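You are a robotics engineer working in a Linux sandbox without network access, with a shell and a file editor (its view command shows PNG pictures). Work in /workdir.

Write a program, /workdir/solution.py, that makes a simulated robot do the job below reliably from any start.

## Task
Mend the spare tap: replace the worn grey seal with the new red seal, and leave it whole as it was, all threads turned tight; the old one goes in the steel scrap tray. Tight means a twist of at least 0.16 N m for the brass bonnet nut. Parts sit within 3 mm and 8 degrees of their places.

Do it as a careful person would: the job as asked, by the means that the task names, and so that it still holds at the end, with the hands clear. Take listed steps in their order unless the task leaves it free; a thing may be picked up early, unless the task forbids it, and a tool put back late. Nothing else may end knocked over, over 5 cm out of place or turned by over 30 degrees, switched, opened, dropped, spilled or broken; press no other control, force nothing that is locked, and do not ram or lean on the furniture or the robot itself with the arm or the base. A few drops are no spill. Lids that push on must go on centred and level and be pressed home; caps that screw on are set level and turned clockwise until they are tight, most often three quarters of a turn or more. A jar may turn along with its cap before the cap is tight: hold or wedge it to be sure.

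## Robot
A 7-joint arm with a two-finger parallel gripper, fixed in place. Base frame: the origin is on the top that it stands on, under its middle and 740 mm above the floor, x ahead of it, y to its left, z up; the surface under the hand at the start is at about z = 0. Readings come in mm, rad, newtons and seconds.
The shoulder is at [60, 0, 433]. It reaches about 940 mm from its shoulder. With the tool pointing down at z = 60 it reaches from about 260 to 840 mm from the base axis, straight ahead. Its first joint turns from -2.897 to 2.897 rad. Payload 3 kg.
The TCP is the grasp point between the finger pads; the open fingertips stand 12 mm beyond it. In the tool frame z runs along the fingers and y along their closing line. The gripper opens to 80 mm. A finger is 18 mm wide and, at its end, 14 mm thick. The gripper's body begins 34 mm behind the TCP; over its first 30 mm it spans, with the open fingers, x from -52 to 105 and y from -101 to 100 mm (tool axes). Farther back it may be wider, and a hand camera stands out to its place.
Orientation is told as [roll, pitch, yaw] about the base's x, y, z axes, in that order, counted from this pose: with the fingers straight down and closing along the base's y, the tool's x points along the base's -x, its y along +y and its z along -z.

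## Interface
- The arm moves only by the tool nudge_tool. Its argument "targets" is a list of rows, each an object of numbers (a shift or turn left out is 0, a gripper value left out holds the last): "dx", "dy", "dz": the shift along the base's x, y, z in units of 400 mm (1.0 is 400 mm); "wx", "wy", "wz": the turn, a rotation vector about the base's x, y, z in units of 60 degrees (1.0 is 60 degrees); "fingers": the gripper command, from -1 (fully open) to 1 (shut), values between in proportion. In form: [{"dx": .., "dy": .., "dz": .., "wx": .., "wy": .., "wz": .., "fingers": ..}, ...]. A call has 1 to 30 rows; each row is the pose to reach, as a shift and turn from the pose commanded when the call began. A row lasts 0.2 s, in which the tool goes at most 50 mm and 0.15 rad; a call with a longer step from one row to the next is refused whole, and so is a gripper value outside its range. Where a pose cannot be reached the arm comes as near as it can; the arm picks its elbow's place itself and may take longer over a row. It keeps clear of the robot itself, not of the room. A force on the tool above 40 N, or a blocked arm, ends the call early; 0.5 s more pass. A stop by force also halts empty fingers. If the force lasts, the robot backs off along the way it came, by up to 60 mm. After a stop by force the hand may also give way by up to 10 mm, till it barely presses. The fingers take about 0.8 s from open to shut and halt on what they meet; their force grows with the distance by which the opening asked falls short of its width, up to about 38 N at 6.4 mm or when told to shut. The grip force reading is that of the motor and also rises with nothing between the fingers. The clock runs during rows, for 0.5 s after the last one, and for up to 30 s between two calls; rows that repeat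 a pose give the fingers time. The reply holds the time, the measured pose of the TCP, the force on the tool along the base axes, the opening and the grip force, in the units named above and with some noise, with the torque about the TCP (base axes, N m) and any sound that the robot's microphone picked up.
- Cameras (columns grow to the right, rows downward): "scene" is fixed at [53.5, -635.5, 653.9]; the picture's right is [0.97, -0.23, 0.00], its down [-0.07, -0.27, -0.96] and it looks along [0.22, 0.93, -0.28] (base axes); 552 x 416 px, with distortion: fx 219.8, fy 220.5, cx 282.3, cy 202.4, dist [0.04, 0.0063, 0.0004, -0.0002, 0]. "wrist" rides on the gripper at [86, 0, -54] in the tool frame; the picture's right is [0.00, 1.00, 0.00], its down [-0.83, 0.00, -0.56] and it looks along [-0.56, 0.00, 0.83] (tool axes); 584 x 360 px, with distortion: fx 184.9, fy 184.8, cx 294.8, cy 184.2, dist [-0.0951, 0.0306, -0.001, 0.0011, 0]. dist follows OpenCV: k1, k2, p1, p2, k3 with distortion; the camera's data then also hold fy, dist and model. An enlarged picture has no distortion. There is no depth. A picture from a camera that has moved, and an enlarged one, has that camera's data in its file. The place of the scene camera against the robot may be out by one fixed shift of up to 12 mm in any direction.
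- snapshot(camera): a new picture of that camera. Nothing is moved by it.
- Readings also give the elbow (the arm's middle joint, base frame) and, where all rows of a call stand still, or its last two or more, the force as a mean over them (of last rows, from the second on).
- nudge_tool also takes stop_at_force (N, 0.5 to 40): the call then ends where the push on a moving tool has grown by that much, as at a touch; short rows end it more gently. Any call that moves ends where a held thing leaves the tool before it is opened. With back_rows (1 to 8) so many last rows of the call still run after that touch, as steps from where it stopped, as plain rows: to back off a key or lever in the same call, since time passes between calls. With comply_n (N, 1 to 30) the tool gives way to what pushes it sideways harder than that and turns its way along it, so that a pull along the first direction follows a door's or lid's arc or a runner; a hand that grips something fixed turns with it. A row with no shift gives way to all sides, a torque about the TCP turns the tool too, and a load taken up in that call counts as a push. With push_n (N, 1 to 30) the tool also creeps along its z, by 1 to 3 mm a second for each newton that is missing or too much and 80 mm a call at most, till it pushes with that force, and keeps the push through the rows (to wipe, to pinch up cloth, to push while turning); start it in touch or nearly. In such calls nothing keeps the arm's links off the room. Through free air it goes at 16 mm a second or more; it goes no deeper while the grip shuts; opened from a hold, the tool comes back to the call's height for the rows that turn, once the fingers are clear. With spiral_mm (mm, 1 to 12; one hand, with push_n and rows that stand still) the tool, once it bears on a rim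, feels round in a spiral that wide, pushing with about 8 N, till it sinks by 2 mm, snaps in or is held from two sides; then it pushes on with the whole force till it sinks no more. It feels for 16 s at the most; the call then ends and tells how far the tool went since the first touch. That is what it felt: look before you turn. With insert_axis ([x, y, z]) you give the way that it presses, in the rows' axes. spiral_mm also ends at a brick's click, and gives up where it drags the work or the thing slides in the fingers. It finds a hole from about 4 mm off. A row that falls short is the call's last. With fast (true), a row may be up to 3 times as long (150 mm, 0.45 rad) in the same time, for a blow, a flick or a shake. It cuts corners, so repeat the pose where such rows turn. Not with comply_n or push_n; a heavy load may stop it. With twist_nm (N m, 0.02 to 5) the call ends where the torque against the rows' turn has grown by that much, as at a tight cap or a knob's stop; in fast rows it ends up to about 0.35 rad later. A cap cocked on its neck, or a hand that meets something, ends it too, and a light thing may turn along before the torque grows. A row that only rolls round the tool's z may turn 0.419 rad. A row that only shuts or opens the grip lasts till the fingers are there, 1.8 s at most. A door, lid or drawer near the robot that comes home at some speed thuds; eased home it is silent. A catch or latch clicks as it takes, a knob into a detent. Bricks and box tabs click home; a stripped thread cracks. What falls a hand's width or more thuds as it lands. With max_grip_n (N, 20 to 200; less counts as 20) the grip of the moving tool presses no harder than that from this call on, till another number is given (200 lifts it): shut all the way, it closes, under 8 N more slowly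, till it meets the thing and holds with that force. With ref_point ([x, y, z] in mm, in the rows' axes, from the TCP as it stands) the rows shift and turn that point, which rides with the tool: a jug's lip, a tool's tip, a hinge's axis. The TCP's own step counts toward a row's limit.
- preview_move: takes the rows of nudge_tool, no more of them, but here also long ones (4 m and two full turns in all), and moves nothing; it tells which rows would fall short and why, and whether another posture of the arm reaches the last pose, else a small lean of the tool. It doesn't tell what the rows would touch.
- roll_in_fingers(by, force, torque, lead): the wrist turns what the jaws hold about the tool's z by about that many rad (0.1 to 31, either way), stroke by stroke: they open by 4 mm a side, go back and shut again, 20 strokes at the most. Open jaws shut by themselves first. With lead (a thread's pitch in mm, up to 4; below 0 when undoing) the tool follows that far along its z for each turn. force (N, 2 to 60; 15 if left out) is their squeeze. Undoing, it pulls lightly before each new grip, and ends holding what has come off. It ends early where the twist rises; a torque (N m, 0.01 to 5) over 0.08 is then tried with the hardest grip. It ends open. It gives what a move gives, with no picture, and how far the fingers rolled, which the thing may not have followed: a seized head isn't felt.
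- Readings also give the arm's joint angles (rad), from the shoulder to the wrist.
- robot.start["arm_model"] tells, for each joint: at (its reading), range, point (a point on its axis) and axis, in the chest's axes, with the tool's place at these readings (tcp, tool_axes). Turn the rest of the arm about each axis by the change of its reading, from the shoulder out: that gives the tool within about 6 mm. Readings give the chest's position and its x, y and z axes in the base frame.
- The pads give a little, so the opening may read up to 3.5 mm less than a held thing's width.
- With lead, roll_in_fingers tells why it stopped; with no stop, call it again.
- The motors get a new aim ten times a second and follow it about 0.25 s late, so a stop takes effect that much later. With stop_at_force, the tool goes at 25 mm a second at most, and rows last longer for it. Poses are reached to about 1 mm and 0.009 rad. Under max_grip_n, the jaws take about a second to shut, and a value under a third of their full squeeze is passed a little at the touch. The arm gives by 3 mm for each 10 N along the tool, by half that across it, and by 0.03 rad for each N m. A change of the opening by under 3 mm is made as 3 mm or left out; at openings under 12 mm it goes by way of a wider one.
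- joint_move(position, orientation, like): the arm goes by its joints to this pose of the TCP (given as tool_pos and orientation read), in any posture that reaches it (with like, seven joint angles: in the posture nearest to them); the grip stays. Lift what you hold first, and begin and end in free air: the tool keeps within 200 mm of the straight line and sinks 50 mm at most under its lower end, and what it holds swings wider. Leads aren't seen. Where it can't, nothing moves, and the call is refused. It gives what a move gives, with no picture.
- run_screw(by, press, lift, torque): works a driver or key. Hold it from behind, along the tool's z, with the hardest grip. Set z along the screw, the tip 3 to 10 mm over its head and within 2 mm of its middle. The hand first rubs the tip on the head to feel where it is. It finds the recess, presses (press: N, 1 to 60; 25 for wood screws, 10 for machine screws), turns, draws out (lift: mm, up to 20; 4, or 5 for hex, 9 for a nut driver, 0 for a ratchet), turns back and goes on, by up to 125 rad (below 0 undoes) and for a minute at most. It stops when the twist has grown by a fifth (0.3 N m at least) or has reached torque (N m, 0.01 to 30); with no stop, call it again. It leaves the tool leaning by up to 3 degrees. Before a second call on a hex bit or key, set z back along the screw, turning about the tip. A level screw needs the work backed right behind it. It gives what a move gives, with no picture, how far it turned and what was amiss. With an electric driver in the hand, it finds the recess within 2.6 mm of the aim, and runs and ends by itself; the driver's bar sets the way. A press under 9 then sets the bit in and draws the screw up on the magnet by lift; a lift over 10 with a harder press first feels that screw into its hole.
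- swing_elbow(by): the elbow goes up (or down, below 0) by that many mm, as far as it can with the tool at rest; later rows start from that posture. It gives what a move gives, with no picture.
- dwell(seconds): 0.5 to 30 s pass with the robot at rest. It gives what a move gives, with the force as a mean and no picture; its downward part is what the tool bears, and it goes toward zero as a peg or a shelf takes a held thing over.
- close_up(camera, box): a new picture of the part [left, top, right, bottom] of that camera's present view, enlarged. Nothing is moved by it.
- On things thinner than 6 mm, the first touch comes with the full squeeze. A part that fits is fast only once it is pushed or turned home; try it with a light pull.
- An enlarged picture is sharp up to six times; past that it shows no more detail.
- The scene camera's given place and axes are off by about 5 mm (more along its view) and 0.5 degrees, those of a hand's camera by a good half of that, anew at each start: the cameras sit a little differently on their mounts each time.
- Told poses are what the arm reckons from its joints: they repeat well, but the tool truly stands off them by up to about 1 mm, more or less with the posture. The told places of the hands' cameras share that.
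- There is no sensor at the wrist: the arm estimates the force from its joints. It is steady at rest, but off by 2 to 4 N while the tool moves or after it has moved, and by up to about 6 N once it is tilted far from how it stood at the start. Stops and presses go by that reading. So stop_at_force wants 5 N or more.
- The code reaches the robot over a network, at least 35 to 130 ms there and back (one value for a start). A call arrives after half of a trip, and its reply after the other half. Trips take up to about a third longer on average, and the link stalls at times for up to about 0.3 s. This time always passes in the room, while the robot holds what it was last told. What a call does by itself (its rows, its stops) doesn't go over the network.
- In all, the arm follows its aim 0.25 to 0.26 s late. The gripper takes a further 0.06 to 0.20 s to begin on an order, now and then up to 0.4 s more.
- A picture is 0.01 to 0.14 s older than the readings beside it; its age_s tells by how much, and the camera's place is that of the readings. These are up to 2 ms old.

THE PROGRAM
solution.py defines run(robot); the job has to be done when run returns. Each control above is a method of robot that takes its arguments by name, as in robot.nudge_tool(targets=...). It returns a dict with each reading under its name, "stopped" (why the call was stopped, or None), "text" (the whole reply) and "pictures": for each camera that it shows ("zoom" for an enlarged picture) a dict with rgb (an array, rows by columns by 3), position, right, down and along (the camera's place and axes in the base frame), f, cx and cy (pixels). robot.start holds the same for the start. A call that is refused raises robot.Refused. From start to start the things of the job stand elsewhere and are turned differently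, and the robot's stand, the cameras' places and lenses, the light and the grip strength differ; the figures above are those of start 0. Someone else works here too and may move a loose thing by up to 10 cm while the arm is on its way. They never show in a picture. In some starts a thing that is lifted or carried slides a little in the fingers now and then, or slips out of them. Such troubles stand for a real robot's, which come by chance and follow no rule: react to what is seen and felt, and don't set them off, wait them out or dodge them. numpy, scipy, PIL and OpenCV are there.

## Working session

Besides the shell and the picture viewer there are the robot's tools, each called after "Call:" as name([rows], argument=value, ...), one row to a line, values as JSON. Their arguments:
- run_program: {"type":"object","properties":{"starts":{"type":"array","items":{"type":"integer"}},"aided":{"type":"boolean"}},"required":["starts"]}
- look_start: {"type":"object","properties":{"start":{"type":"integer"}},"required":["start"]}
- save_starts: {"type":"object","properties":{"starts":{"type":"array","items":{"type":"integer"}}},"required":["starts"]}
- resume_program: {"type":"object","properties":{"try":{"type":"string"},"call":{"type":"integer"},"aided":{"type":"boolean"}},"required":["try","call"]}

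Start 0 reads:
time: 0.0
tool_pos: [284.5, 261.3, 448.7]
orientation: [0.002, 0.0, 0.0]
wrist_force: [-0.1, -0.1, -0.2]
torque: [0.01, -0.02, -0.01]
width: 79.9
grip_force: 0.0
joint angles: [0.843, -0.66, 0.016, 2.641, 0.012, 1.161, 0.852]
elbow: [-27.0, -94.9, 733.0]
chest position: [-0.0, -0.1, 432.9]
chest axes: [[1.0, 0.0, 0.0], [0.0, 1.0, 0.0], [0.0, 0.0, 1.0]]
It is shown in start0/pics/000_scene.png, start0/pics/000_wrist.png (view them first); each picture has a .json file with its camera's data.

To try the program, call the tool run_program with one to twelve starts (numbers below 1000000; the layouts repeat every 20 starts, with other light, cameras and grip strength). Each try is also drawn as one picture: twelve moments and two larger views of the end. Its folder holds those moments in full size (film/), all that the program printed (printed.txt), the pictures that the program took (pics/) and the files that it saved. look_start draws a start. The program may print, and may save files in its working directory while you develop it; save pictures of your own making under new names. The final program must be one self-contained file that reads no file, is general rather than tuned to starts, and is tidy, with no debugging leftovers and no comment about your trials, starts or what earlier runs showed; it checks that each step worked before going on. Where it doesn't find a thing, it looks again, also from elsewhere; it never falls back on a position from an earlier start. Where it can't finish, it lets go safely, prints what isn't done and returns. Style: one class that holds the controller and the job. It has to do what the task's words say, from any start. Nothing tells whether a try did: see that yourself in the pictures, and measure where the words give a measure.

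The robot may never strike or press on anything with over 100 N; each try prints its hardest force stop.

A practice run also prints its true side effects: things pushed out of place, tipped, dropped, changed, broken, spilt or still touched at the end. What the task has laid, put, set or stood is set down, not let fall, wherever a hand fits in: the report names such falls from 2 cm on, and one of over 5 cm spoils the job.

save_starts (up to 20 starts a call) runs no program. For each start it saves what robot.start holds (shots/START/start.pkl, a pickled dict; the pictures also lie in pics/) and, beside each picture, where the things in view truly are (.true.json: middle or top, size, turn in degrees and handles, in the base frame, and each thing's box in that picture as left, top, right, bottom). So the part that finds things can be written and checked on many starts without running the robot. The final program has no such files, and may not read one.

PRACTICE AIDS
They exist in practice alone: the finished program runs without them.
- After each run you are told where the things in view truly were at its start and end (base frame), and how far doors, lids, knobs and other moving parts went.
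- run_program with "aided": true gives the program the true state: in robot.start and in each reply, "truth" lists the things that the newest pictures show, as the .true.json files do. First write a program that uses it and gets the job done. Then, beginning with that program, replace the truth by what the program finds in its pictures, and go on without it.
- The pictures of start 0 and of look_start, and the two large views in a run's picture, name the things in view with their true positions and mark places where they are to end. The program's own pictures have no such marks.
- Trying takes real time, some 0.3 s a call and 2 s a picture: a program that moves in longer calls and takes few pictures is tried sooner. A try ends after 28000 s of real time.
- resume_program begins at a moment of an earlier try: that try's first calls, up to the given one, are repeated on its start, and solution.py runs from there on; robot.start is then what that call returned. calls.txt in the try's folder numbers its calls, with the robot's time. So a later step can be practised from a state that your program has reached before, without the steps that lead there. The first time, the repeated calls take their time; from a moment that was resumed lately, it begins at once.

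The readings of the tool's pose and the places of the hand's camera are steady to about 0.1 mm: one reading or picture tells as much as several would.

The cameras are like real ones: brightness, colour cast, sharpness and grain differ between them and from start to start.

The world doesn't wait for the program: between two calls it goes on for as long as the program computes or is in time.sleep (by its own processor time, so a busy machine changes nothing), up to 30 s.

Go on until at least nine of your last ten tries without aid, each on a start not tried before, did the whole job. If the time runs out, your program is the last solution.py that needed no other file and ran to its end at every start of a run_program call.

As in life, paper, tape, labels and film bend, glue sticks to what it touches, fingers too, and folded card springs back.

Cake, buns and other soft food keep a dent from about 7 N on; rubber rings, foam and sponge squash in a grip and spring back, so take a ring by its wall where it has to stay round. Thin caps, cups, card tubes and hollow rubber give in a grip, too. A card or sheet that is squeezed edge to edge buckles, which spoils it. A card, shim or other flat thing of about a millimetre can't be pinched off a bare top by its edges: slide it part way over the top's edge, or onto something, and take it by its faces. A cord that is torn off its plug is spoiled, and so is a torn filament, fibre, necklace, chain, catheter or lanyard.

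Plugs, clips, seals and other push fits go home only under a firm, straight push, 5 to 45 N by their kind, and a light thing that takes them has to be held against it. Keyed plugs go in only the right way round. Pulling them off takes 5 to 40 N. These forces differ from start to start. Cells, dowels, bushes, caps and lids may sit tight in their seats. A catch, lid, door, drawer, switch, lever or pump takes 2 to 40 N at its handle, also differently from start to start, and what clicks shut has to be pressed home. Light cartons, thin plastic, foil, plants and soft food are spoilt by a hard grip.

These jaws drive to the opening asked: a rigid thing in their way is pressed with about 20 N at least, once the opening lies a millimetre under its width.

```bash
cd /workdir; ls -laR . | head -50; cat start0/pics/*.json; nproc; free -g; python3 -c "import cv2, scipy, numpy; print(cv2.__version__, scipy.__version__, numpy.__version__)"
```

```text
.:
total 16
drwxr-xr-x  4 agent agent 4096 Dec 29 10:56 .
drwxr-xr-x 22 root  root  4096 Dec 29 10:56 ..
drwxr-xr-x  2 agent agent 4096 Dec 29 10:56 pics
drwxr-xr-x  3 agent agent 4096 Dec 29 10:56 start0

./pics:
total 8
drwxr-xr-x 2 agent agent 4096 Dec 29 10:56 .
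drwxr-xr-x 4 agent agent 4096 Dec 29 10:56 ..

./start0:
total 12
drwxr-xr-x 3 agent agent 4096 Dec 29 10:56 .
drwxr-xr-x 4 agent agent 4096 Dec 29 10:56 ..
drwxr-xr-x 2 agent agent 4096 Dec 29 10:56 pics

./start0/pics:
total 600
drwxr-xr-x 2 agent agent   4096 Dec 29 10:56 .
drwxr-xr-x 3 agent agent   4096 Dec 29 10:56 ..
-rw-r--r-- 1 agent agent    270 Jan  1  1970 000_scene.json
-rw-r--r-- 1 agent agent 299966 Jan  1  1970 000_scene.png
-rw-r--r-- 1 agent agent    269 Jan  1  1970 000_wrist.json
-rw-r--r-- 1 agent agent 290888 Jan  1  1970 000_wrist.png
{"position": [53.5, -635.5, 653.9], "right": [0.9724, -0.2331, 0.0], "down": [-0.065, -0.2711, -0.9604], "along": [0.2239, 0.9339, -0.2788], "f": 219.8, "cx": 282.3, "cy": 202.4, "fy": 220.5, "dist": [0.04, 0.0063, 0.0004, -0.0002, 0], "model": "radial", "age_s": 0.047}{"position": [197.2, 262.6, 503.1], "right": [0.0004, 1.0, 0.0017], "down": [0.8269, -0.0012, 0.5624], "along": [0.5624, 0.0013, -0.8269], "f": 184.9, "cx": 294.8, "cy": 184.2, "fy": 184.8, "dist": [-0.0951, 0.0306, -0.001, 0.0011, 0], "model": "radial", "age_s": 0.03}2
               total        used        free      shared  buff/cache   available
Mem:               3           0           3           0           0           3
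Swap:              0           0           0
4.12.0 1.16.1 2.3.5
```

View /workdir/start0/pics/000_scene.png

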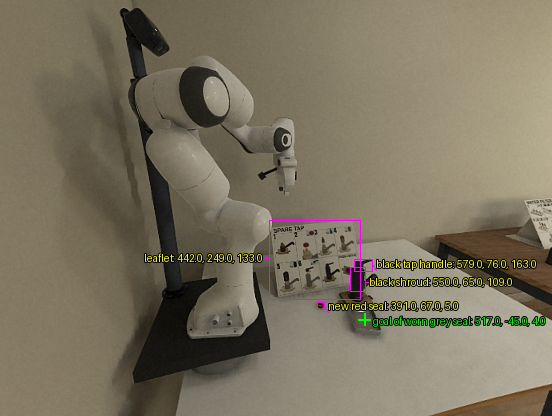

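View /workdir/start0/pics/000_wrist.png

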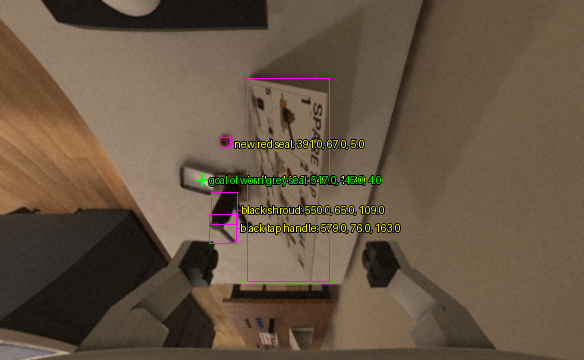

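Call:
save_starts(starts=[0,1,2,3,4,5,6,7,8,9,10,11,12,13,14,15,16,17,18,19])

```text
shots/0: start.pkl, pics/000_scene.true.json, pics/000_wrist.true.json
shots/1: start.pkl, pics/000_scene.true.json, pics/000_wrist.true.json
shots/2: start.pkl, pics/000_scene.true.json, pics/000_wrist.true.json
shots/3: start.pkl, pics/000_scene.true.json, pics/000_wrist.true.json
shots/4: start.pkl, pics/000_scene.true.json, pics/000_wrist.true.json
shots/5: start.pkl, pics/000_scene.true.json, pics/000_wrist.true.json
shots/6: start.pkl, pics/000_scene.true.json, pics/000_wrist.true.json
shots/7: start.pkl, pics/000_scene.true.json, pics/000_wrist.true.json
shots/8: start.pkl, pics/000_scene.true.json, pics/000_wrist.true.json
shots/9: start.pkl, pics/000_scene.true.json, pics/000_wrist.true.json
shots/10: start.pkl, pics/000_scene.true.json, pics/000_wrist.true.json
shots/11: start.pkl, pics/000_scene.true.json, pics/000_wrist.true.json
shots/12: start.pkl, pics/000_scene.true.json, pics/000_wrist.true.json
shots/13: start.pkl, pics/000_scene.true.json, pics/000_wrist.true.json
shots/14: start.pkl, pics/000_scene.true.json, pics/000_wrist.true.json
shots/15: start.pkl, pics/000_scene.true.json, pics/000_wrist.true.json
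shots/16: start.pkl, pics/000_scene.true.json, pics/000_wrist.true.json
shots/17: start.pkl, pics/000_scene.true.json, pics/000_wrist.true.json
shots/18: start.pkl, pics/000_scene.true.json, pics/000_wrist.true.json
shots/19: start.pkl, pics/000_scene.true.json, pics/000_wrist.true.json
```

```bash
cd /workdir; cat > solution.py <<'EOF'
import numpy as np
from PIL import Image
def run(robot):
    s = robot.start
    for k,v in s.items():
        if k!='pictures': print(k, v)
    print(dir(robot))
    r = robot.close_up(camera='scene', box=[265,215,365,305])
    print(r['text'])
    print({k:v for k,v in r['pictures']['zoom'].items() if k!='rgb'}, r['pictures']['zoom']['rgb'].shape)
    r = robot.close_up(camera='scene', box=[310,250,400,340])
    r = robot.close_up(camera='wrist', box=[170,130,270,250])
EOF
```

```text
(no output)
```

Call:
run_program(starts=[0], aided=true)

```text
start 0: the program ran to its end; ended at 0 s after 3 calls; force stops 0; side effects: none; picture: runs/002_start0/film.png
truly, at the start (base frame, mm): new red seal middle [391.0, 67.0, 5.0], turned 91.0 degrees; black tap handle middle [579.0, 76.0, 163.0], turned -70.0 degrees; black shroud middle [550.0, 65.0, 109.0], turned -70.0 degrees; scrap top [517.0, -45.0, 4.0], turned 71.0 degrees; leaflet middle [442.0, 249.0, 133.0], turned 0.0 degrees
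truly, at the end (base frame, mm): new red seal middle [391.0, 67.0, 5.0], turned 91.0 degrees; black tap handle middle [579.0, 76.0, 163.0], turned -70.0 degrees; black shroud middle [550.0, 65.0, 109.0], turned -70.0 degrees; scrap top [517.0, -45.0, 4.0], turned 71.0 degrees; leaflet middle [442.0, 249.0, 133.0], turned 0.0 degrees
0]]
time 0.0
tool_pos [284.5, 261.3, 448.7]
orientation [0.002, 0.0, 0.0]
wrist_force [-0.1, -0.1, -0.2]
torque [0.01, -0.02, -0.01]
width 79.9
grip_force 0.0
joint angles [0.843, -0.66, 0.016, 2.641, 0.012, 1.161, 0.852]
elbow [-27.0, -94.9, 733.0]
chest position [-0.0, -0.1, 432.9]
chest axes [[1.0, 0.0, 0.0], [0.0, 1.0, 0.0], [0.0, 0.0, 1.0]]
truth [{'name': 'new red seal', 'centre': [391.0, 67.0, 5.0], 'size': [28.0, 27.0, 9.0], 'yaw': 91.0, 'tilt': 0, 'foot_top_z': [0.0, 9.0]}, {'name': 'black tap handle', 'centre': [579.0, 76.0, 163.0], 'size': [36.0, 98.0, 24.0], 'yaw': -70.0, 'tilt': 4, 'foot_top_z': [147.0, 178.0]}, {'name': 'black shroud', 'centre': [550.0, 65.0, 109.0], 'size': [53.0, 53.0, 83.0], 'yaw': -70.0, 'tilt': 0, 'foot_top_z': [67.0, 150.0]}, {'name': 'scrap', 'top': [517.0, -45.0, 4.0], 'size': [104.0, 84.0], 'yaw': 71.0}, {'name': 'leaflet', 'centre': [442.0, 249.0, 133.0], 'size': [420.0, 193.0, 265.0], 'yaw': 0.0, 'tilt': 0, 'foot_top_z': [0.0, 265.0]}]
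arm_model {'at': [0.84317, -0.66043, 0.01588, 2.64138, 0.01169, 1.16012, 0.85102], 'range': [[-2.86234, 2.86234], [-1.72788, 1.72788], [-2.86234, 2.86234], [0.10472, 3.03687], [-2.86234, 2.86234], [-0.57596, 3.12414], [-3.64774, 2.07694]], 'point': [[60.0, 0.0, 0.0], [60.0, 0.0, 0.0], [-68.9, -144.8, 249.6], [-26.6, -95.2, 300.2], [226.5, 195.0, 222.7], [226.5, 195.0, 222.7], [284.4, 261.3, 115.7]], 'axis': [[0.0, 0.0, 1.0], [-0.7468, 0.6651, 0.0], [-0.408, -0.4581, 0.7897], [-0.755, 0.6557, -0.0097], [0.6042, 0.6898, -0.3988], [-0.752, 0.6592, 0.001], [-0.0005, 0.0009, -1.0]], 'slides': [False, False, False, False, False, False, False], 'tcp': [284.4, 261.3, 15.7], 'tool_axes': [[-1.0, 0.0, 0.0005], [0.0, 1.0, 0.0009], [-0.0005, 0.0009, -1.0]]}
['Refused', '__class__', '__delattr__', '__dict__', '__dir__', '__doc__', '__eq__', '__firstlineno__', '__format__', '__ge__', '__getattr__', '__getattribute__', '__getstate__', '__gt__', '__hash__', '__init__', '__init_subclass__', '__le__', '__lt__', '__module__', '__ne__', '__new__', '__reduce__', '__reduce_ex__', '__repr__', '__setattr__', '__sizeof__', '__static_attributes__', '__str__', '__subclasshook__', '__weakref__', '_answer', '_n', 'start']
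4.70 times; it has an f, cx and cy of its own
{'position': array([  53.5, -635.5,  653.9]), 'right': array([ 0.9724, -0.2331,  0.    ]), 'down': array([-0.065 , -0.2711, -0.9604]), 'along': array([ 0.2239,  0.9339, -0.2788]), 'f': 1032.9, 'cx': 123.2, 'cy': -58.8, 'age_s': 0.021} (417, 552, 3)
```

```bash
cd /workdir; ls -R runs | head -40; cat runs/002_start0/printed.txt | head -40; cat runs/002_start0/calls.txt; for i in $(seq 0 19); do echo "== $i"; python3 - <<EOF
import json,pickle
s=pickle.load(open('shots/$i/start.pkl','rb'))
print(s['tool_pos'], s['orientation'], s['pictures']['scene']['position'], s['pictures']['scene']['along'],s['pictures']['scene']['f'],s['pictures']['wrist']['f'], s['pictures']['wrist']['rgb'].shape)
d={}
for c in ['scene','wrist']:
    t=json.load(open('shots/$i/pics/000_%s.true.json'%c))
    if isinstance(t,dict): t=t.get('things',t)
    for x in t: d.setdefault(x['name'],[x,[]])[1].append(c)
for k,(x,c) in d.items(): print('  ',k,x.get('centre',x.get('top')),x['size'],x['yaw'],c)
EOF
done
```

```text
runs:
002_start0

runs/002_start0:
calls.txt
film
film.png
pics
printed.txt
solution.py

runs/002_start0/film:
00_0s.png
01_0s.png
02_0s.png
03_0s.png
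04_0s.png
05_0s.png
06_0s.png
07_0s.png
08_0s.png
09_0s.png
10_0s.png
11_0s.png

runs/002_start0/pics:
000_scene.json
000_scene.png
000_wrist.json
000_wrist.png
001_zoom.json
001_zoom.png
002_zoom.json
002_zoom.png
003_zoom.json
003_zoom.png
stopped None
text time: 0.0
tool_pos: [284.5, 261.3, 448.7]
orientation: [0.002, 0.0, 0.0]
wrist_force: [-0.1, -0.1, -0.2]
torque: [0.01, -0.02, -0.01]
width: 79.9
grip_force: 0.0
joint angles: [0.843, -0.66, 0.016, 2.641, 0.012, 1.161, 0.852]
elbow: [-27.0, -94.9, 733.0]
chest position: [-0.0, -0.1, 432.9]
chest axes: [[1.0, 0.0, 0.0], [0.0, 1.0, 0.0], [0.0, 0.0, 1.0]]
time 0.0
tool_pos [284.5, 261.3, 448.7]
orientation [0.002, 0.0, 0.0]
wrist_force [-0.1, -0.1, -0.2]
torque [0.01, -0.02, -0.01]
width 79.9
grip_force 0.0
joint angles [0.843, -0.66, 0.016, 2.641, 0.012, 1.161, 0.852]
elbow [-27.0, -94.9, 733.0]
chest position [-0.0, -0.1, 432.9]
chest axes [[1.0, 0.0, 0.0], [0.0, 1.0, 0.0], [0.0, 0.0, 1.0]]
truth [{'name': 'new red seal', 'centre': [391.0, 67.0, 5.0], 'size': [28.0, 27.0, 9.0], 'yaw': 91.0, 'tilt': 0, 'foot_top_z': [0.0, 9.0]}, {'name': 'black tap handle', 'centre': [579.0, 76.0, 163.0], 'size': [36.0, 98.0, 24.0], 'yaw': -70.0, 'tilt': 4, 'foot_top_z': [147.0, 178.0]}, {'name': 'black shroud', 'centre': [550.0, 65.0, 109.0], 'size': [53.0, 53.0, 83.0], 'yaw': -70.0, 'tilt': 0, 'foot_top_z': [67.0, 150.0]}, {'name': 'scrap', 'top': [517.0, -45.0, 4.0], 'size': [104.0, 84.0], 'yaw': 71.0}, {'name': 'leaflet', 'centre': [442.0, 249.0, 133.0], 'size': [420.0, 193.0, 265.0], 'yaw': 0.0, 'tilt': 0, 'foot_top_z': [0.0, 265.0]}]
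arm_model {'at': [0.84317, -0.66043, 0.01588, 2.64138, 0.01169, 1.16012, 0.85102], 'range': [[-2.86234, 2.86234], [-1.72788, 1.72788], [-2.86234, 2.86234], [0.10472, 3.03687], [-2.86234, 2.86234], [-0.57596, 3.12414], [-3.64774, 2.07694]], 'point': [[60.0, 0.0, 0.0], [60.0, 0.0, 0.0], [-68.9, -144.8, 249.6], [-26.6, -95.2, 300.2], [226.5, 195.0, 222.7], [226.5, 195.0, 222.7], [284.4, 261.3, 115.7]], 'axis': [[0.0, 0.0, 1.0], [-0.7468, 0.6651, 0.0], [-0.408, -0.4581, 0.7897], [-0.755, 0.6557, -0.0097], [0.6042, 0.6898, -0.3988], [-0.752, 0.6592, 0.001], [-0.0005, 0.0009, -1.0]], 'slides': [False, False, False, False, False, False, False], 'tcp': [284.4, 261.3, 15.7], 'tool_axes': [[-1.0, 0.0, 0.0005], [0.0, 1.0, 0.0009], [-0.0005, 0.0009, -1.0]]}
['Refused', '__class__', '__delattr__', '__dict__', '__dir__', '__doc__', '__eq__', '__firstlineno__', '__format__', '__ge__', '__getattr__', '__getattribute__', '__getstate__', '__gt__', '__hash__', '__init__', '__init_subclass__', '__le__', '__lt__', '__module__', '__ne__', '__new__', '__reduce__', '__reduce_ex__', '__repr__', '__setattr__', '__sizeof__', '__static_attributes__', '__str__', '__subclasshook__', '__weakref__', '_answer', '_n', 'start']
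4.70 times; it has an f, cx and cy of its own
{'position': array([  53.5, -635.5,  653.9]), 'right': array([ 0.9724, -0.2331,  0.    ]), 'down': array([-0.065 , -0.2711, -0.9604]), 'along': array([ 0.2239,  0.9339, -0.2788]), 'f': 1032.9, 'cx': 123.2, 'cy': -58.8, 'age_s': 0.021} (417, 552, 3)
1 0.0 s close_up
2 0.1 s close_up
3 0.2 s close_up
== 0
[284.5, 261.3, 448.7] [0.002, 0.0, 0.0] [  53.5 -635.5  653.9] [ 0.2239  0.9339 -0.2788] 219.8 184.9 (360, 584, 3)
   new red seal [391.0, 67.0, 5.0] [28.0, 27.0, 9.0] 91.0 ['scene', 'wrist']
   black tap handle [579.0, 76.0, 163.0] [36.0, 98.0, 24.0] -70.0 ['scene', 'wrist']
   black shroud [550.0, 65.0, 109.0] [53.0, 53.0, 83.0] -70.0 ['scene', 'wrist']
   scrap [517.0, -45.0, 4.0] [104.0, 84.0] 71.0 ['scene', 'wrist']
   leaflet [442.0, 249.0, 133.0] [420.0, 193.0, 265.0] 0.0 ['scene', 'wrist']
== 1
[248.5, 433.6, 397.5] [0.0, 0.0, 0.002] [221.2 638.7 647.7] [ 0.0762 -0.7302 -0.6789] 254.8 184.9 (360, 584, 3)
   new red seal [598.0, 388.0, 5.0] [28.0, 27.0, 9.0] 68.0 ['scene', 'wrist']
   black tap handle [492.0, 244.0, 163.0] [36.0, 98.0, 24.0] 155.0 ['scene', 'wrist']
   black shroud [506.0, 272.0, 109.0] [53.0, 53.0, 83.0] 155.0 ['scene', 'wrist']
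   scrap [682.0, 463.0, 4.0] [104.0, 84.0] -135.0 ['scene', 'wrist']
== 2
[384.9, -272.1, 366.0] [0.0, 0.0, 0.0] [  56.5 -500.3  804.1] [ 0.4177 -0.0133 -0.9085] 248.1 184.9 (360, 584, 3)
   new red seal [95.0, -299.0, 5.0] [28.0, 27.0, 9.0] 30.0 ['scene', 'wrist']
   black tap handle [322.0, -285.0, 163.0] [36.0, 98.0, 24.0] -115.0 ['scene', 'wrist']
   black shroud [293.0, -272.0, 109.0] [53.0, 53.0, 83.0] -115.0 ['scene', 'wrist']
   scrap [177.0, -176.0, 4.0] [104.0, 84.0] -91.0 ['scene', 'wrist']
   leaflet [377.0, 0.0, 133.0] [420.0, 193.0, 265.0] -48.0 ['scene', 'wrist']
   steel scrap tray [177.0, -176.0, 11.0] [110.0, 90.0, 22.0] -91.0 ['scene', 'wrist']
== 3
[295.9, -266.3, 404.3] [-0.001, 0.0, 0.0] [ 223.2 -496.8  643.4] [ 0.2077  0.2086 -0.9557] 179.9 184.9 (360, 584, 3)
   new red seal [187.0, -259.0, 5.0] [28.0, 27.0, 9.0] 55.0 ['scene', 'wrist']
   black tap handle [176.0, -480.0, 163.0] [36.0, 98.0, 24.0] -160.0 ['scene', 'wrist']
   black shroud [165.0, -450.0, 109.0] [53.0, 53.0, 83.0] -160.0 ['scene', 'wrist']
   scrap [43.0, -341.0, 4.0] [104.0, 84.0] -96.0 ['scene', 'wrist']
   leaflet [475.0, -370.0, 133.0] [420.0, 193.0, 265.0] -98.0 ['scene', 'wrist']
== 4
[149.9, -368.9, 398.8] [0.0, 0.0, 0.0] [ 220.6 -642.5  644.6] [ 0.0377  0.4818 -0.8755] 224.1 184.9 (360, 584, 3)
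   new red seal [47.0, -458.0, 5.0] [28.0, 27.0, 9.0] -62.0 ['scene', 'wrist']
   black tap handle [176.0, -529.0, 163.0] [36.0, 98.0, 24.0] -160.0 ['scene', 'wrist']
   black shroud [165.0, -500.0, 109.0] [53.0, 53.0, 83.0] -160.0 ['scene', 'wrist']
   scrap [43.0, -337.0, 4.0] [104.0, 84.0] 101.0 ['scene', 'wrist']
   steel scrap tray [43.0, -337.0, 11.0] [110.0, 90.0, 22.0] 101.0 ['scene', 'wrist']
   leaflet [459.0, -299.0, 133.0] [420.0, 193.0, 265.0] -82.0 ['scene', 'wrist']
== 5
[213.2, -413.7, 352.2] [0.0, 0.0, 0.002] [ 403.9 -643.3  804.7] [ 0.2469  0.4274 -0.8697] 237.0 184.9 (360, 584, 3)
   new red seal [242.0, -183.0, 5.0] [28.0, 27.0, 9.0] 176.0 ['scene', 'wrist']
   black tap handle [428.0, -321.0, 163.0] [36.0, 98.0, 24.0] -115.0 ['scene', 'wrist']
   black shroud [400.0, -307.0, 109.0] [53.0, 53.0, 83.0] -115.0 ['scene', 'wrist']
   scrap [309.0, -376.0, 4.0] [104.0, 84.0] -88.0 ['scene', 'wrist']
   steel scrap tray [309.0, -376.0, 11.0] [110.0, 90.0, 22.0] -88.0 ['scene', 'wrist']
== 6
[464.7, 273.2, 347.6] [-0.002, 0.0, 0.0] [ 402.5 -637.3  649.7] [ 0.1598  0.8202 -0.5494] 220.6 184.9 (360, 584, 3)
   black tap handle [276.0, 420.0, 163.0] [36.0, 98.0, 24.0] -160.0 ['scene', 'wrist']
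   black shroud [265.0, 450.0, 109.0] [53.0, 53.0, 83.0] -160.0 ['scene', 'wrist']
   leaflet [533.0, 454.0, 133.0] [420.0, 193.0, 265.0] -76.0 ['scene', 'wrist']
== 7
[504.4, -131.6, 389.8] [0.0, 0.002, 0.0] [  51.7 -637.5  649.2] [ 0.1143  0.8036 -0.5841] 255.5 184.9 (360, 584, 3)
   new red seal [332.0, -209.0, 5.0] [28.0, 27.0, 9.0] 132.0 ['scene', 'wrist']
   black tap handle [428.0, -321.0, 163.0] [36.0, 98.0, 24.0] -115.0 ['scene', 'wrist']
   black shroud [400.0, -308.0, 109.0] [53.0, 53.0, 83.0] -115.0 ['scene', 'wrist']
   scrap [189.0, -291.0, 4.0] [104.0, 84.0] 126.0 ['scene', 'wrist']
   leaflet [637.0, -71.0, 133.0] [420.0, 193.0, 265.0] -48.0 ['scene', 'wrist']
== 8
[128.2, -512.3, 404.2] [0.0, 0.0, 0.0] [ 214.  -648.3  644. ] [-0.3858  0.1109 -0.9159] 284.1 184.9 (360, 584, 3)
   new red seal [30.0, -485.0, 5.0] [28.0, 27.0, 9.0] -39.0 ['scene', 'wrist']
   black tap handle [176.0, -580.0, 163.0] [36.0, 98.0, 24.0] -160.0 ['scene', 'wrist']
   black shroud [165.0, -550.0, 109.0] [53.0, 53.0, 83.0] -160.0 ['scene', 'wrist']
   scrap [86.0, -352.0, 4.0] [104.0, 84.0] -177.0 ['scene', 'wrist']
   leaflet [393.0, -530.0, 133.0] [420.0, 193.0, 265.0] -74.0 ['scene', 'wrist']
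   steel scrap tray [86.0, -352.0, 11.0] [110.0, 90.0, 22.0] -177.0 ['scene', 'wrist']
== 9
[489.7, 180.0, 409.4] [0.0, -0.002, 0.0] [  58.2 -639.3  650.6] [ 0.5272  0.6887 -0.4976] 222.9 184.9 (360, 584, 3)
   new red seal [352.0, -221.0, 5.0] [28.0, 27.0, 9.0] 173.0 ['scene', 'wrist']
   black tap handle [499.0, -250.0, 163.0] [36.0, 98.0, 24.0] -115.0 ['scene', 'wrist']
   black shroud [470.0, -237.0, 109.0] [53.0, 53.0, 83.0] -115.0 ['scene', 'wrist']
   scrap [402.0, -92.0, 4.0] [104.0, 84.0] -30.0 ['scene', 'wrist']
   leaflet [599.0, -19.0, 133.0] [420.0, 193.0, 265.0] -50.0 ['scene', 'wrist']
== 10
[-160.0, -455.0, 398.1] [0.0, 0.0, 0.0] [ 211.6 -645.9  805.9] [-0.5377  0.262  -0.8014] 224.4 184.9 (360, 584, 3)
   new red seal [212.0, -372.0, 5.0] [28.0, 27.0, 9.0] 148.0 ['scene', 'wrist']
   black tap handle [126.0, -430.0, 163.0] [36.0, 98.0, 24.0] -160.0 ['scene', 'wrist']
   black shroud [115.0, -400.0, 109.0] [53.0, 53.0, 83.0] -160.0 ['scene', 'wrist']
   scrap [80.0, -261.0, 4.0] [104.0, 84.0] -19.0 ['scene', 'wrist']
== 11
[397.5, 276.6, 413.7] [-0.002, 0.0, 0.002] [ 58.  642.4 807.3] [ 0.5122 -0.4893 -0.7058] 234.1 184.9 (360, 584, 3)
   new red seal [322.0, 545.0, 5.0] [28.0, 27.0, 9.0] 133.0 ['scene', 'wrist']
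   black tap handle [280.0, 385.0, 163.0] [36.0, 98.0, 24.0] 155.0 ['scene', 'wrist']
   black shroud [293.0, 414.0, 109.0] [53.0, 53.0, 83.0] 155.0 ['scene', 'wrist']
   scrap [470.0, 605.0, 4.0] [104.0, 84.0] -135.0 ['scene', 'wrist']
   leaflet [617.0, 329.0, 133.0] [420.0, 193.0, 265.0] -144.0 ['scene', 'wrist']
== 12
[485.1, 48.6, 435.4] [0.0, -0.002, -0.002] [ 55.3 638.3 649.5] [ 0.3399 -0.7503 -0.5671] 273.1 184.9 (360, 584, 3)
   new red seal [594.0, 205.0, 5.0] [28.0, 27.0, 9.0] 140.0 ['scene', 'wrist']
   black tap handle [492.0, 102.0, 163.0] [36.0, 98.0, 24.0] 155.0 ['scene', 'wrist']
   black shroud [506.0, 131.0, 109.0] [53.0, 53.0, 83.0] 155.0 ['scene', 'wrist']
   scrap [682.0, 322.0, 4.0] [104.0, 84.0] -135.0 ['scene', 'wrist']
== 13
[451.0, 145.4, 367.8] [0.0, 0.0, 0.0] [ 59.4 492.8 648.1] [ 0.6052 -0.4594 -0.6502] 236.4 184.9 (360, 584, 3)
   new red seal [527.0, 228.0, 5.0] [28.0, 27.0, 9.0] -74.0 ['scene', 'wrist']
   black tap handle [521.0, 124.0, 163.0] [36.0, 98.0, 24.0] 110.0 ['scene', 'wrist']
   black shroud [550.0, 135.0, 109.0] [53.0, 53.0, 83.0] 110.0 ['scene', 'wrist']
   scrap [711.0, 77.0, 4.0] [104.0, 84.0] -64.0 ['scene', 'wrist']
== 14
[-53.7, -447.7, 366.0] [0.0, 0.0, -0.002] [ 215.6 -495.8  804. ] [-0.281   0.2707 -0.9207] 259.7 184.9 (360, 584, 3)
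   new red seal [0.0, -454.0, 5.0] [28.0, 27.0, 9.0] 160.0 ['scene', 'wrist']
   black tap handle [176.0, -530.0, 163.0] [36.0, 98.0, 24.0] -160.0 ['scene', 'wrist']
   black shroud [165.0, -500.0, 109.0] [53.0, 53.0, 83.0] -160.0 ['scene', 'wrist']
   scrap [155.0, -240.0, 4.0] [104.0, 84.0] -90.0 ['scene', 'wrist']
== 15
[240.4, 446.5, 356.4] [0.0, 0.0, -0.002] [ 390.1 -495.1  807.4] [-0.6379  0.3165 -0.7021] 203.1 184.9 (360, 584, 3)
   new red seal [165.0, 584.0, 5.0] [28.0, 27.0, 9.0] -57.0 ['scene', 'wrist']
   black tap handle [126.0, 470.0, 163.0] [36.0, 98.0, 24.0] -160.0 ['scene', 'wrist']
   black shroud [115.0, 500.0, 109.0] [53.0, 53.0, 83.0] -160.0 ['scene', 'wrist']
   scrap [105.0, 760.0, 4.0] [104.0, 84.0] -90.0 ['scene', 'wrist']
   leaflet [433.0, 688.0, 133.0] [420.0, 193.0, 265.0] -97.0 ['scene', 'wrist']
== 16
[-65.6, 453.0, 362.3] [0.003, 0.0, 0.0] [ 53.4 639.3 647.6] [ 0.2198 -0.6873 -0.6924] 214.8 184.9 (360, 584, 3)
   new red seal [329.0, 532.0, 5.0] [28.0, 27.0, 9.0] -102.0 ['scene', 'wrist']
   black tap handle [280.0, 385.0, 163.0] [36.0, 98.0, 24.0] 155.0 ['scene', 'wrist']
   black shroud [293.0, 414.0, 109.0] [53.0, 53.0, 83.0] 155.0 ['scene', 'wrist']
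   scrap [470.0, 605.0, 4.0] [104.0, 84.0] -135.0 ['scene', 'wrist']
== 17
[241.8, -293.1, 401.6] [0.0, 0.0, 0.002] [  60.4 -648.3  806.8] [ 0.6642  0.1122 -0.7391] 229.1 184.9 (360, 584, 3)
   new red seal [453.0, -125.0, 5.0] [28.0, 27.0, 9.0] -110.0 ['scene', 'wrist']
   black tap handle [499.0, -250.0, 163.0] [36.0, 98.0, 24.0] -115.0 ['scene', 'wrist']
   black shroud [470.0, -237.0, 109.0] [53.0, 53.0, 83.0] -115.0 ['scene', 'wrist']
   scrap [279.0, -60.0, 4.0] [104.0, 84.0] -45.0 ['scene', 'wrist']
== 18
[183.6, -341.9, 428.3] [0.0, 0.0, 0.0] [  49. -494.  804.] [-0.0617  0.3854 -0.9207] 269.2 184.9 (360, 584, 3)
   new red seal [169.0, -498.0, 5.0] [28.0, 27.0, 9.0] -3.0 ['scene', 'wrist']
   black tap handle [76.0, -530.0, 163.0] [36.0, 98.0, 24.0] -160.0 ['scene', 'wrist']
   black shroud [65.0, -500.0, 109.0] [53.0, 53.0, 83.0] -160.0 ['scene', 'wrist']
   scrap [103.0, -324.0, 4.0] [104.0, 84.0] -177.0 ['scene', 'wrist']
   leaflet [353.0, -400.0, 133.0] [420.0, 193.0, 265.0] -91.0 ['scene', 'wrist']
   steel scrap tray [103.0, -324.0, 11.0] [110.0, 90.0, 22.0] -177.0 ['scene', 'wrist']
== 19
[266.0, -335.5, 418.7] [0.0, 0.0, -0.003] [ 223.2 -641.8  645.5] [ 0.2062  0.5294 -0.8229] 221.7 184.9 (360, 584, 3)
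   new red seal [111.0, -392.0, 5.0] [28.0, 27.0, 9.0] 111.0 ['scene', 'wrist']
   black tap handle [176.0, -579.0, 163.0] [36.0, 98.0, 24.0] -160.0 ['scene', 'wrist']
   black shroud [165.0, -550.0, 109.0] [53.0, 53.0, 83.0] -160.0 ['scene', 'wrist']
   scrap [155.0, -290.0, 4.0] [104.0, 84.0] -90.0 ['scene', 'wrist']
   leaflet [476.0, -495.0, 133.0] [420.0, 193.0, 265.0] -87.0 ['scene', 'wrist']
   steel scrap tray [155.0, -290.0, 11.0] [110.0, 90.0, 22.0] -90.0 ['scene', 'wrist']
```

View /workdir/runs/002_start0/pics/001_zoom.png

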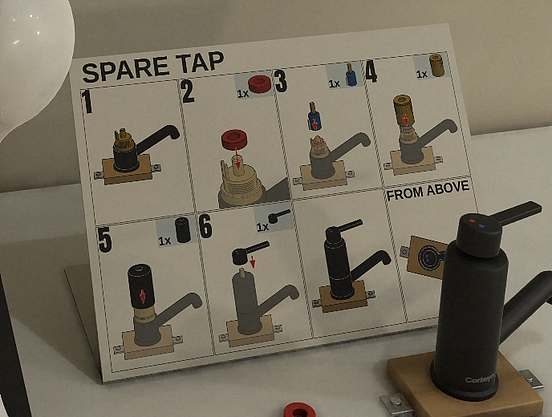

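View /workdir/runs/002_start0/pics/002_zoom.png

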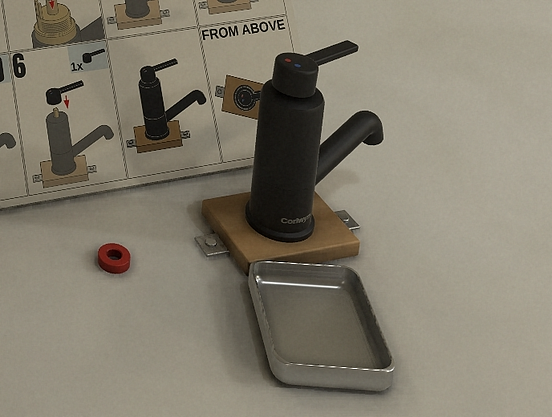

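View /workdir/runs/002_start0/film.png

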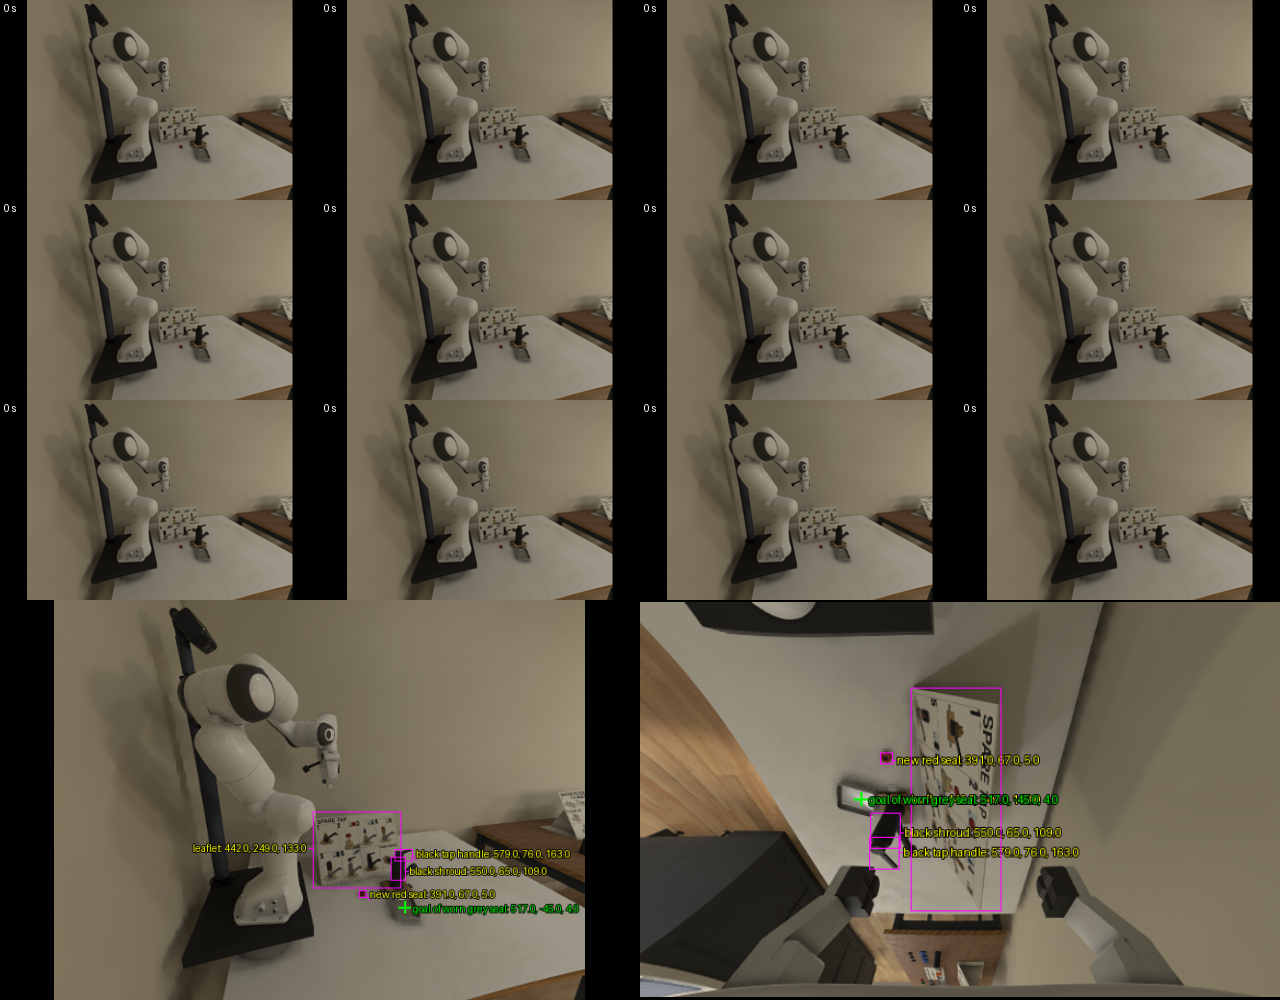

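```bash
cd /workdir; cat shots/0/pics/000_wrist.true.json; ls shots/0/pics; python3 - <<'EOF'
import pickle, numpy as np, cv2
for c in ['scene','wrist']:
  for part in range(2):
    ims=[]
    for i in range(part*10,part*10+10):
        s=pickle.load(open(f'shots/{i}/start.pkl','rb'))
        im=s['pictures'][c]['rgb'][:,:,::-1].copy()
        cv2.putText(im,str(i),(5,25),0,0.9,(0,255,255),2)
        ims.append(im)
    while len(ims)%3: ims.append(ims[0]*0)
    g=np.vstack([np.hstack(ims[k:k+3]) for k in range(0,len(ims),3)])
    cv2.imwrite(f'pics/all_{c}{part}.png',g)
print(s['pictures']['wrist'].keys())
EOF
```

```text
{"time_s": 0.0, "things": [{"name": "new red seal", "centre": [391.0, 67.0, 5.0], "size": [28.0, 27.0, 9.0], "yaw": 91.0, "tilt": 0, "foot_top_z": [0.0, 9.0], "box": [219, 137, 230, 147]}, {"name": "black tap handle", "centre": [579.0, 76.0, 163.0], "size": [36.0, 98.0, 24.0], "yaw": -70.0, "tilt": 4, "foot_top_z": [147.0, 178.0], "box": [209, 214, 236, 243]}, {"name": "black shroud", "centre": [550.0, 65.0, 109.0], "size": [53.0, 53.0, 83.0], "yaw": -70.0, "tilt": 0, "foot_top_z": [67.0, 150.0], "box": [211, 192, 237, 224]}, {"name": "scrap", "top": [517.0, -45.0, 4.0], "size": [104.0, 84.0], "yaw": 71.0}, {"name": "leaflet", "centre": [442.0, 249.0, 133.0], "size": [420.0, 193.0, 265.0], "yaw": 0.0, "tilt": 0, "foot_top_z": [0.0, 265.0], "box": [247, 78, 329, 281]}]}000_scene.json
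000_scene.png
000_scene.true.json
000_wrist.json
000_wrist.png
000_wrist.true.json
dict_keys(['position', 'right', 'down', 'along', 'f', 'cx', 'cy', 'fy', 'dist', 'model', 'age_s', 'rgb'])
```

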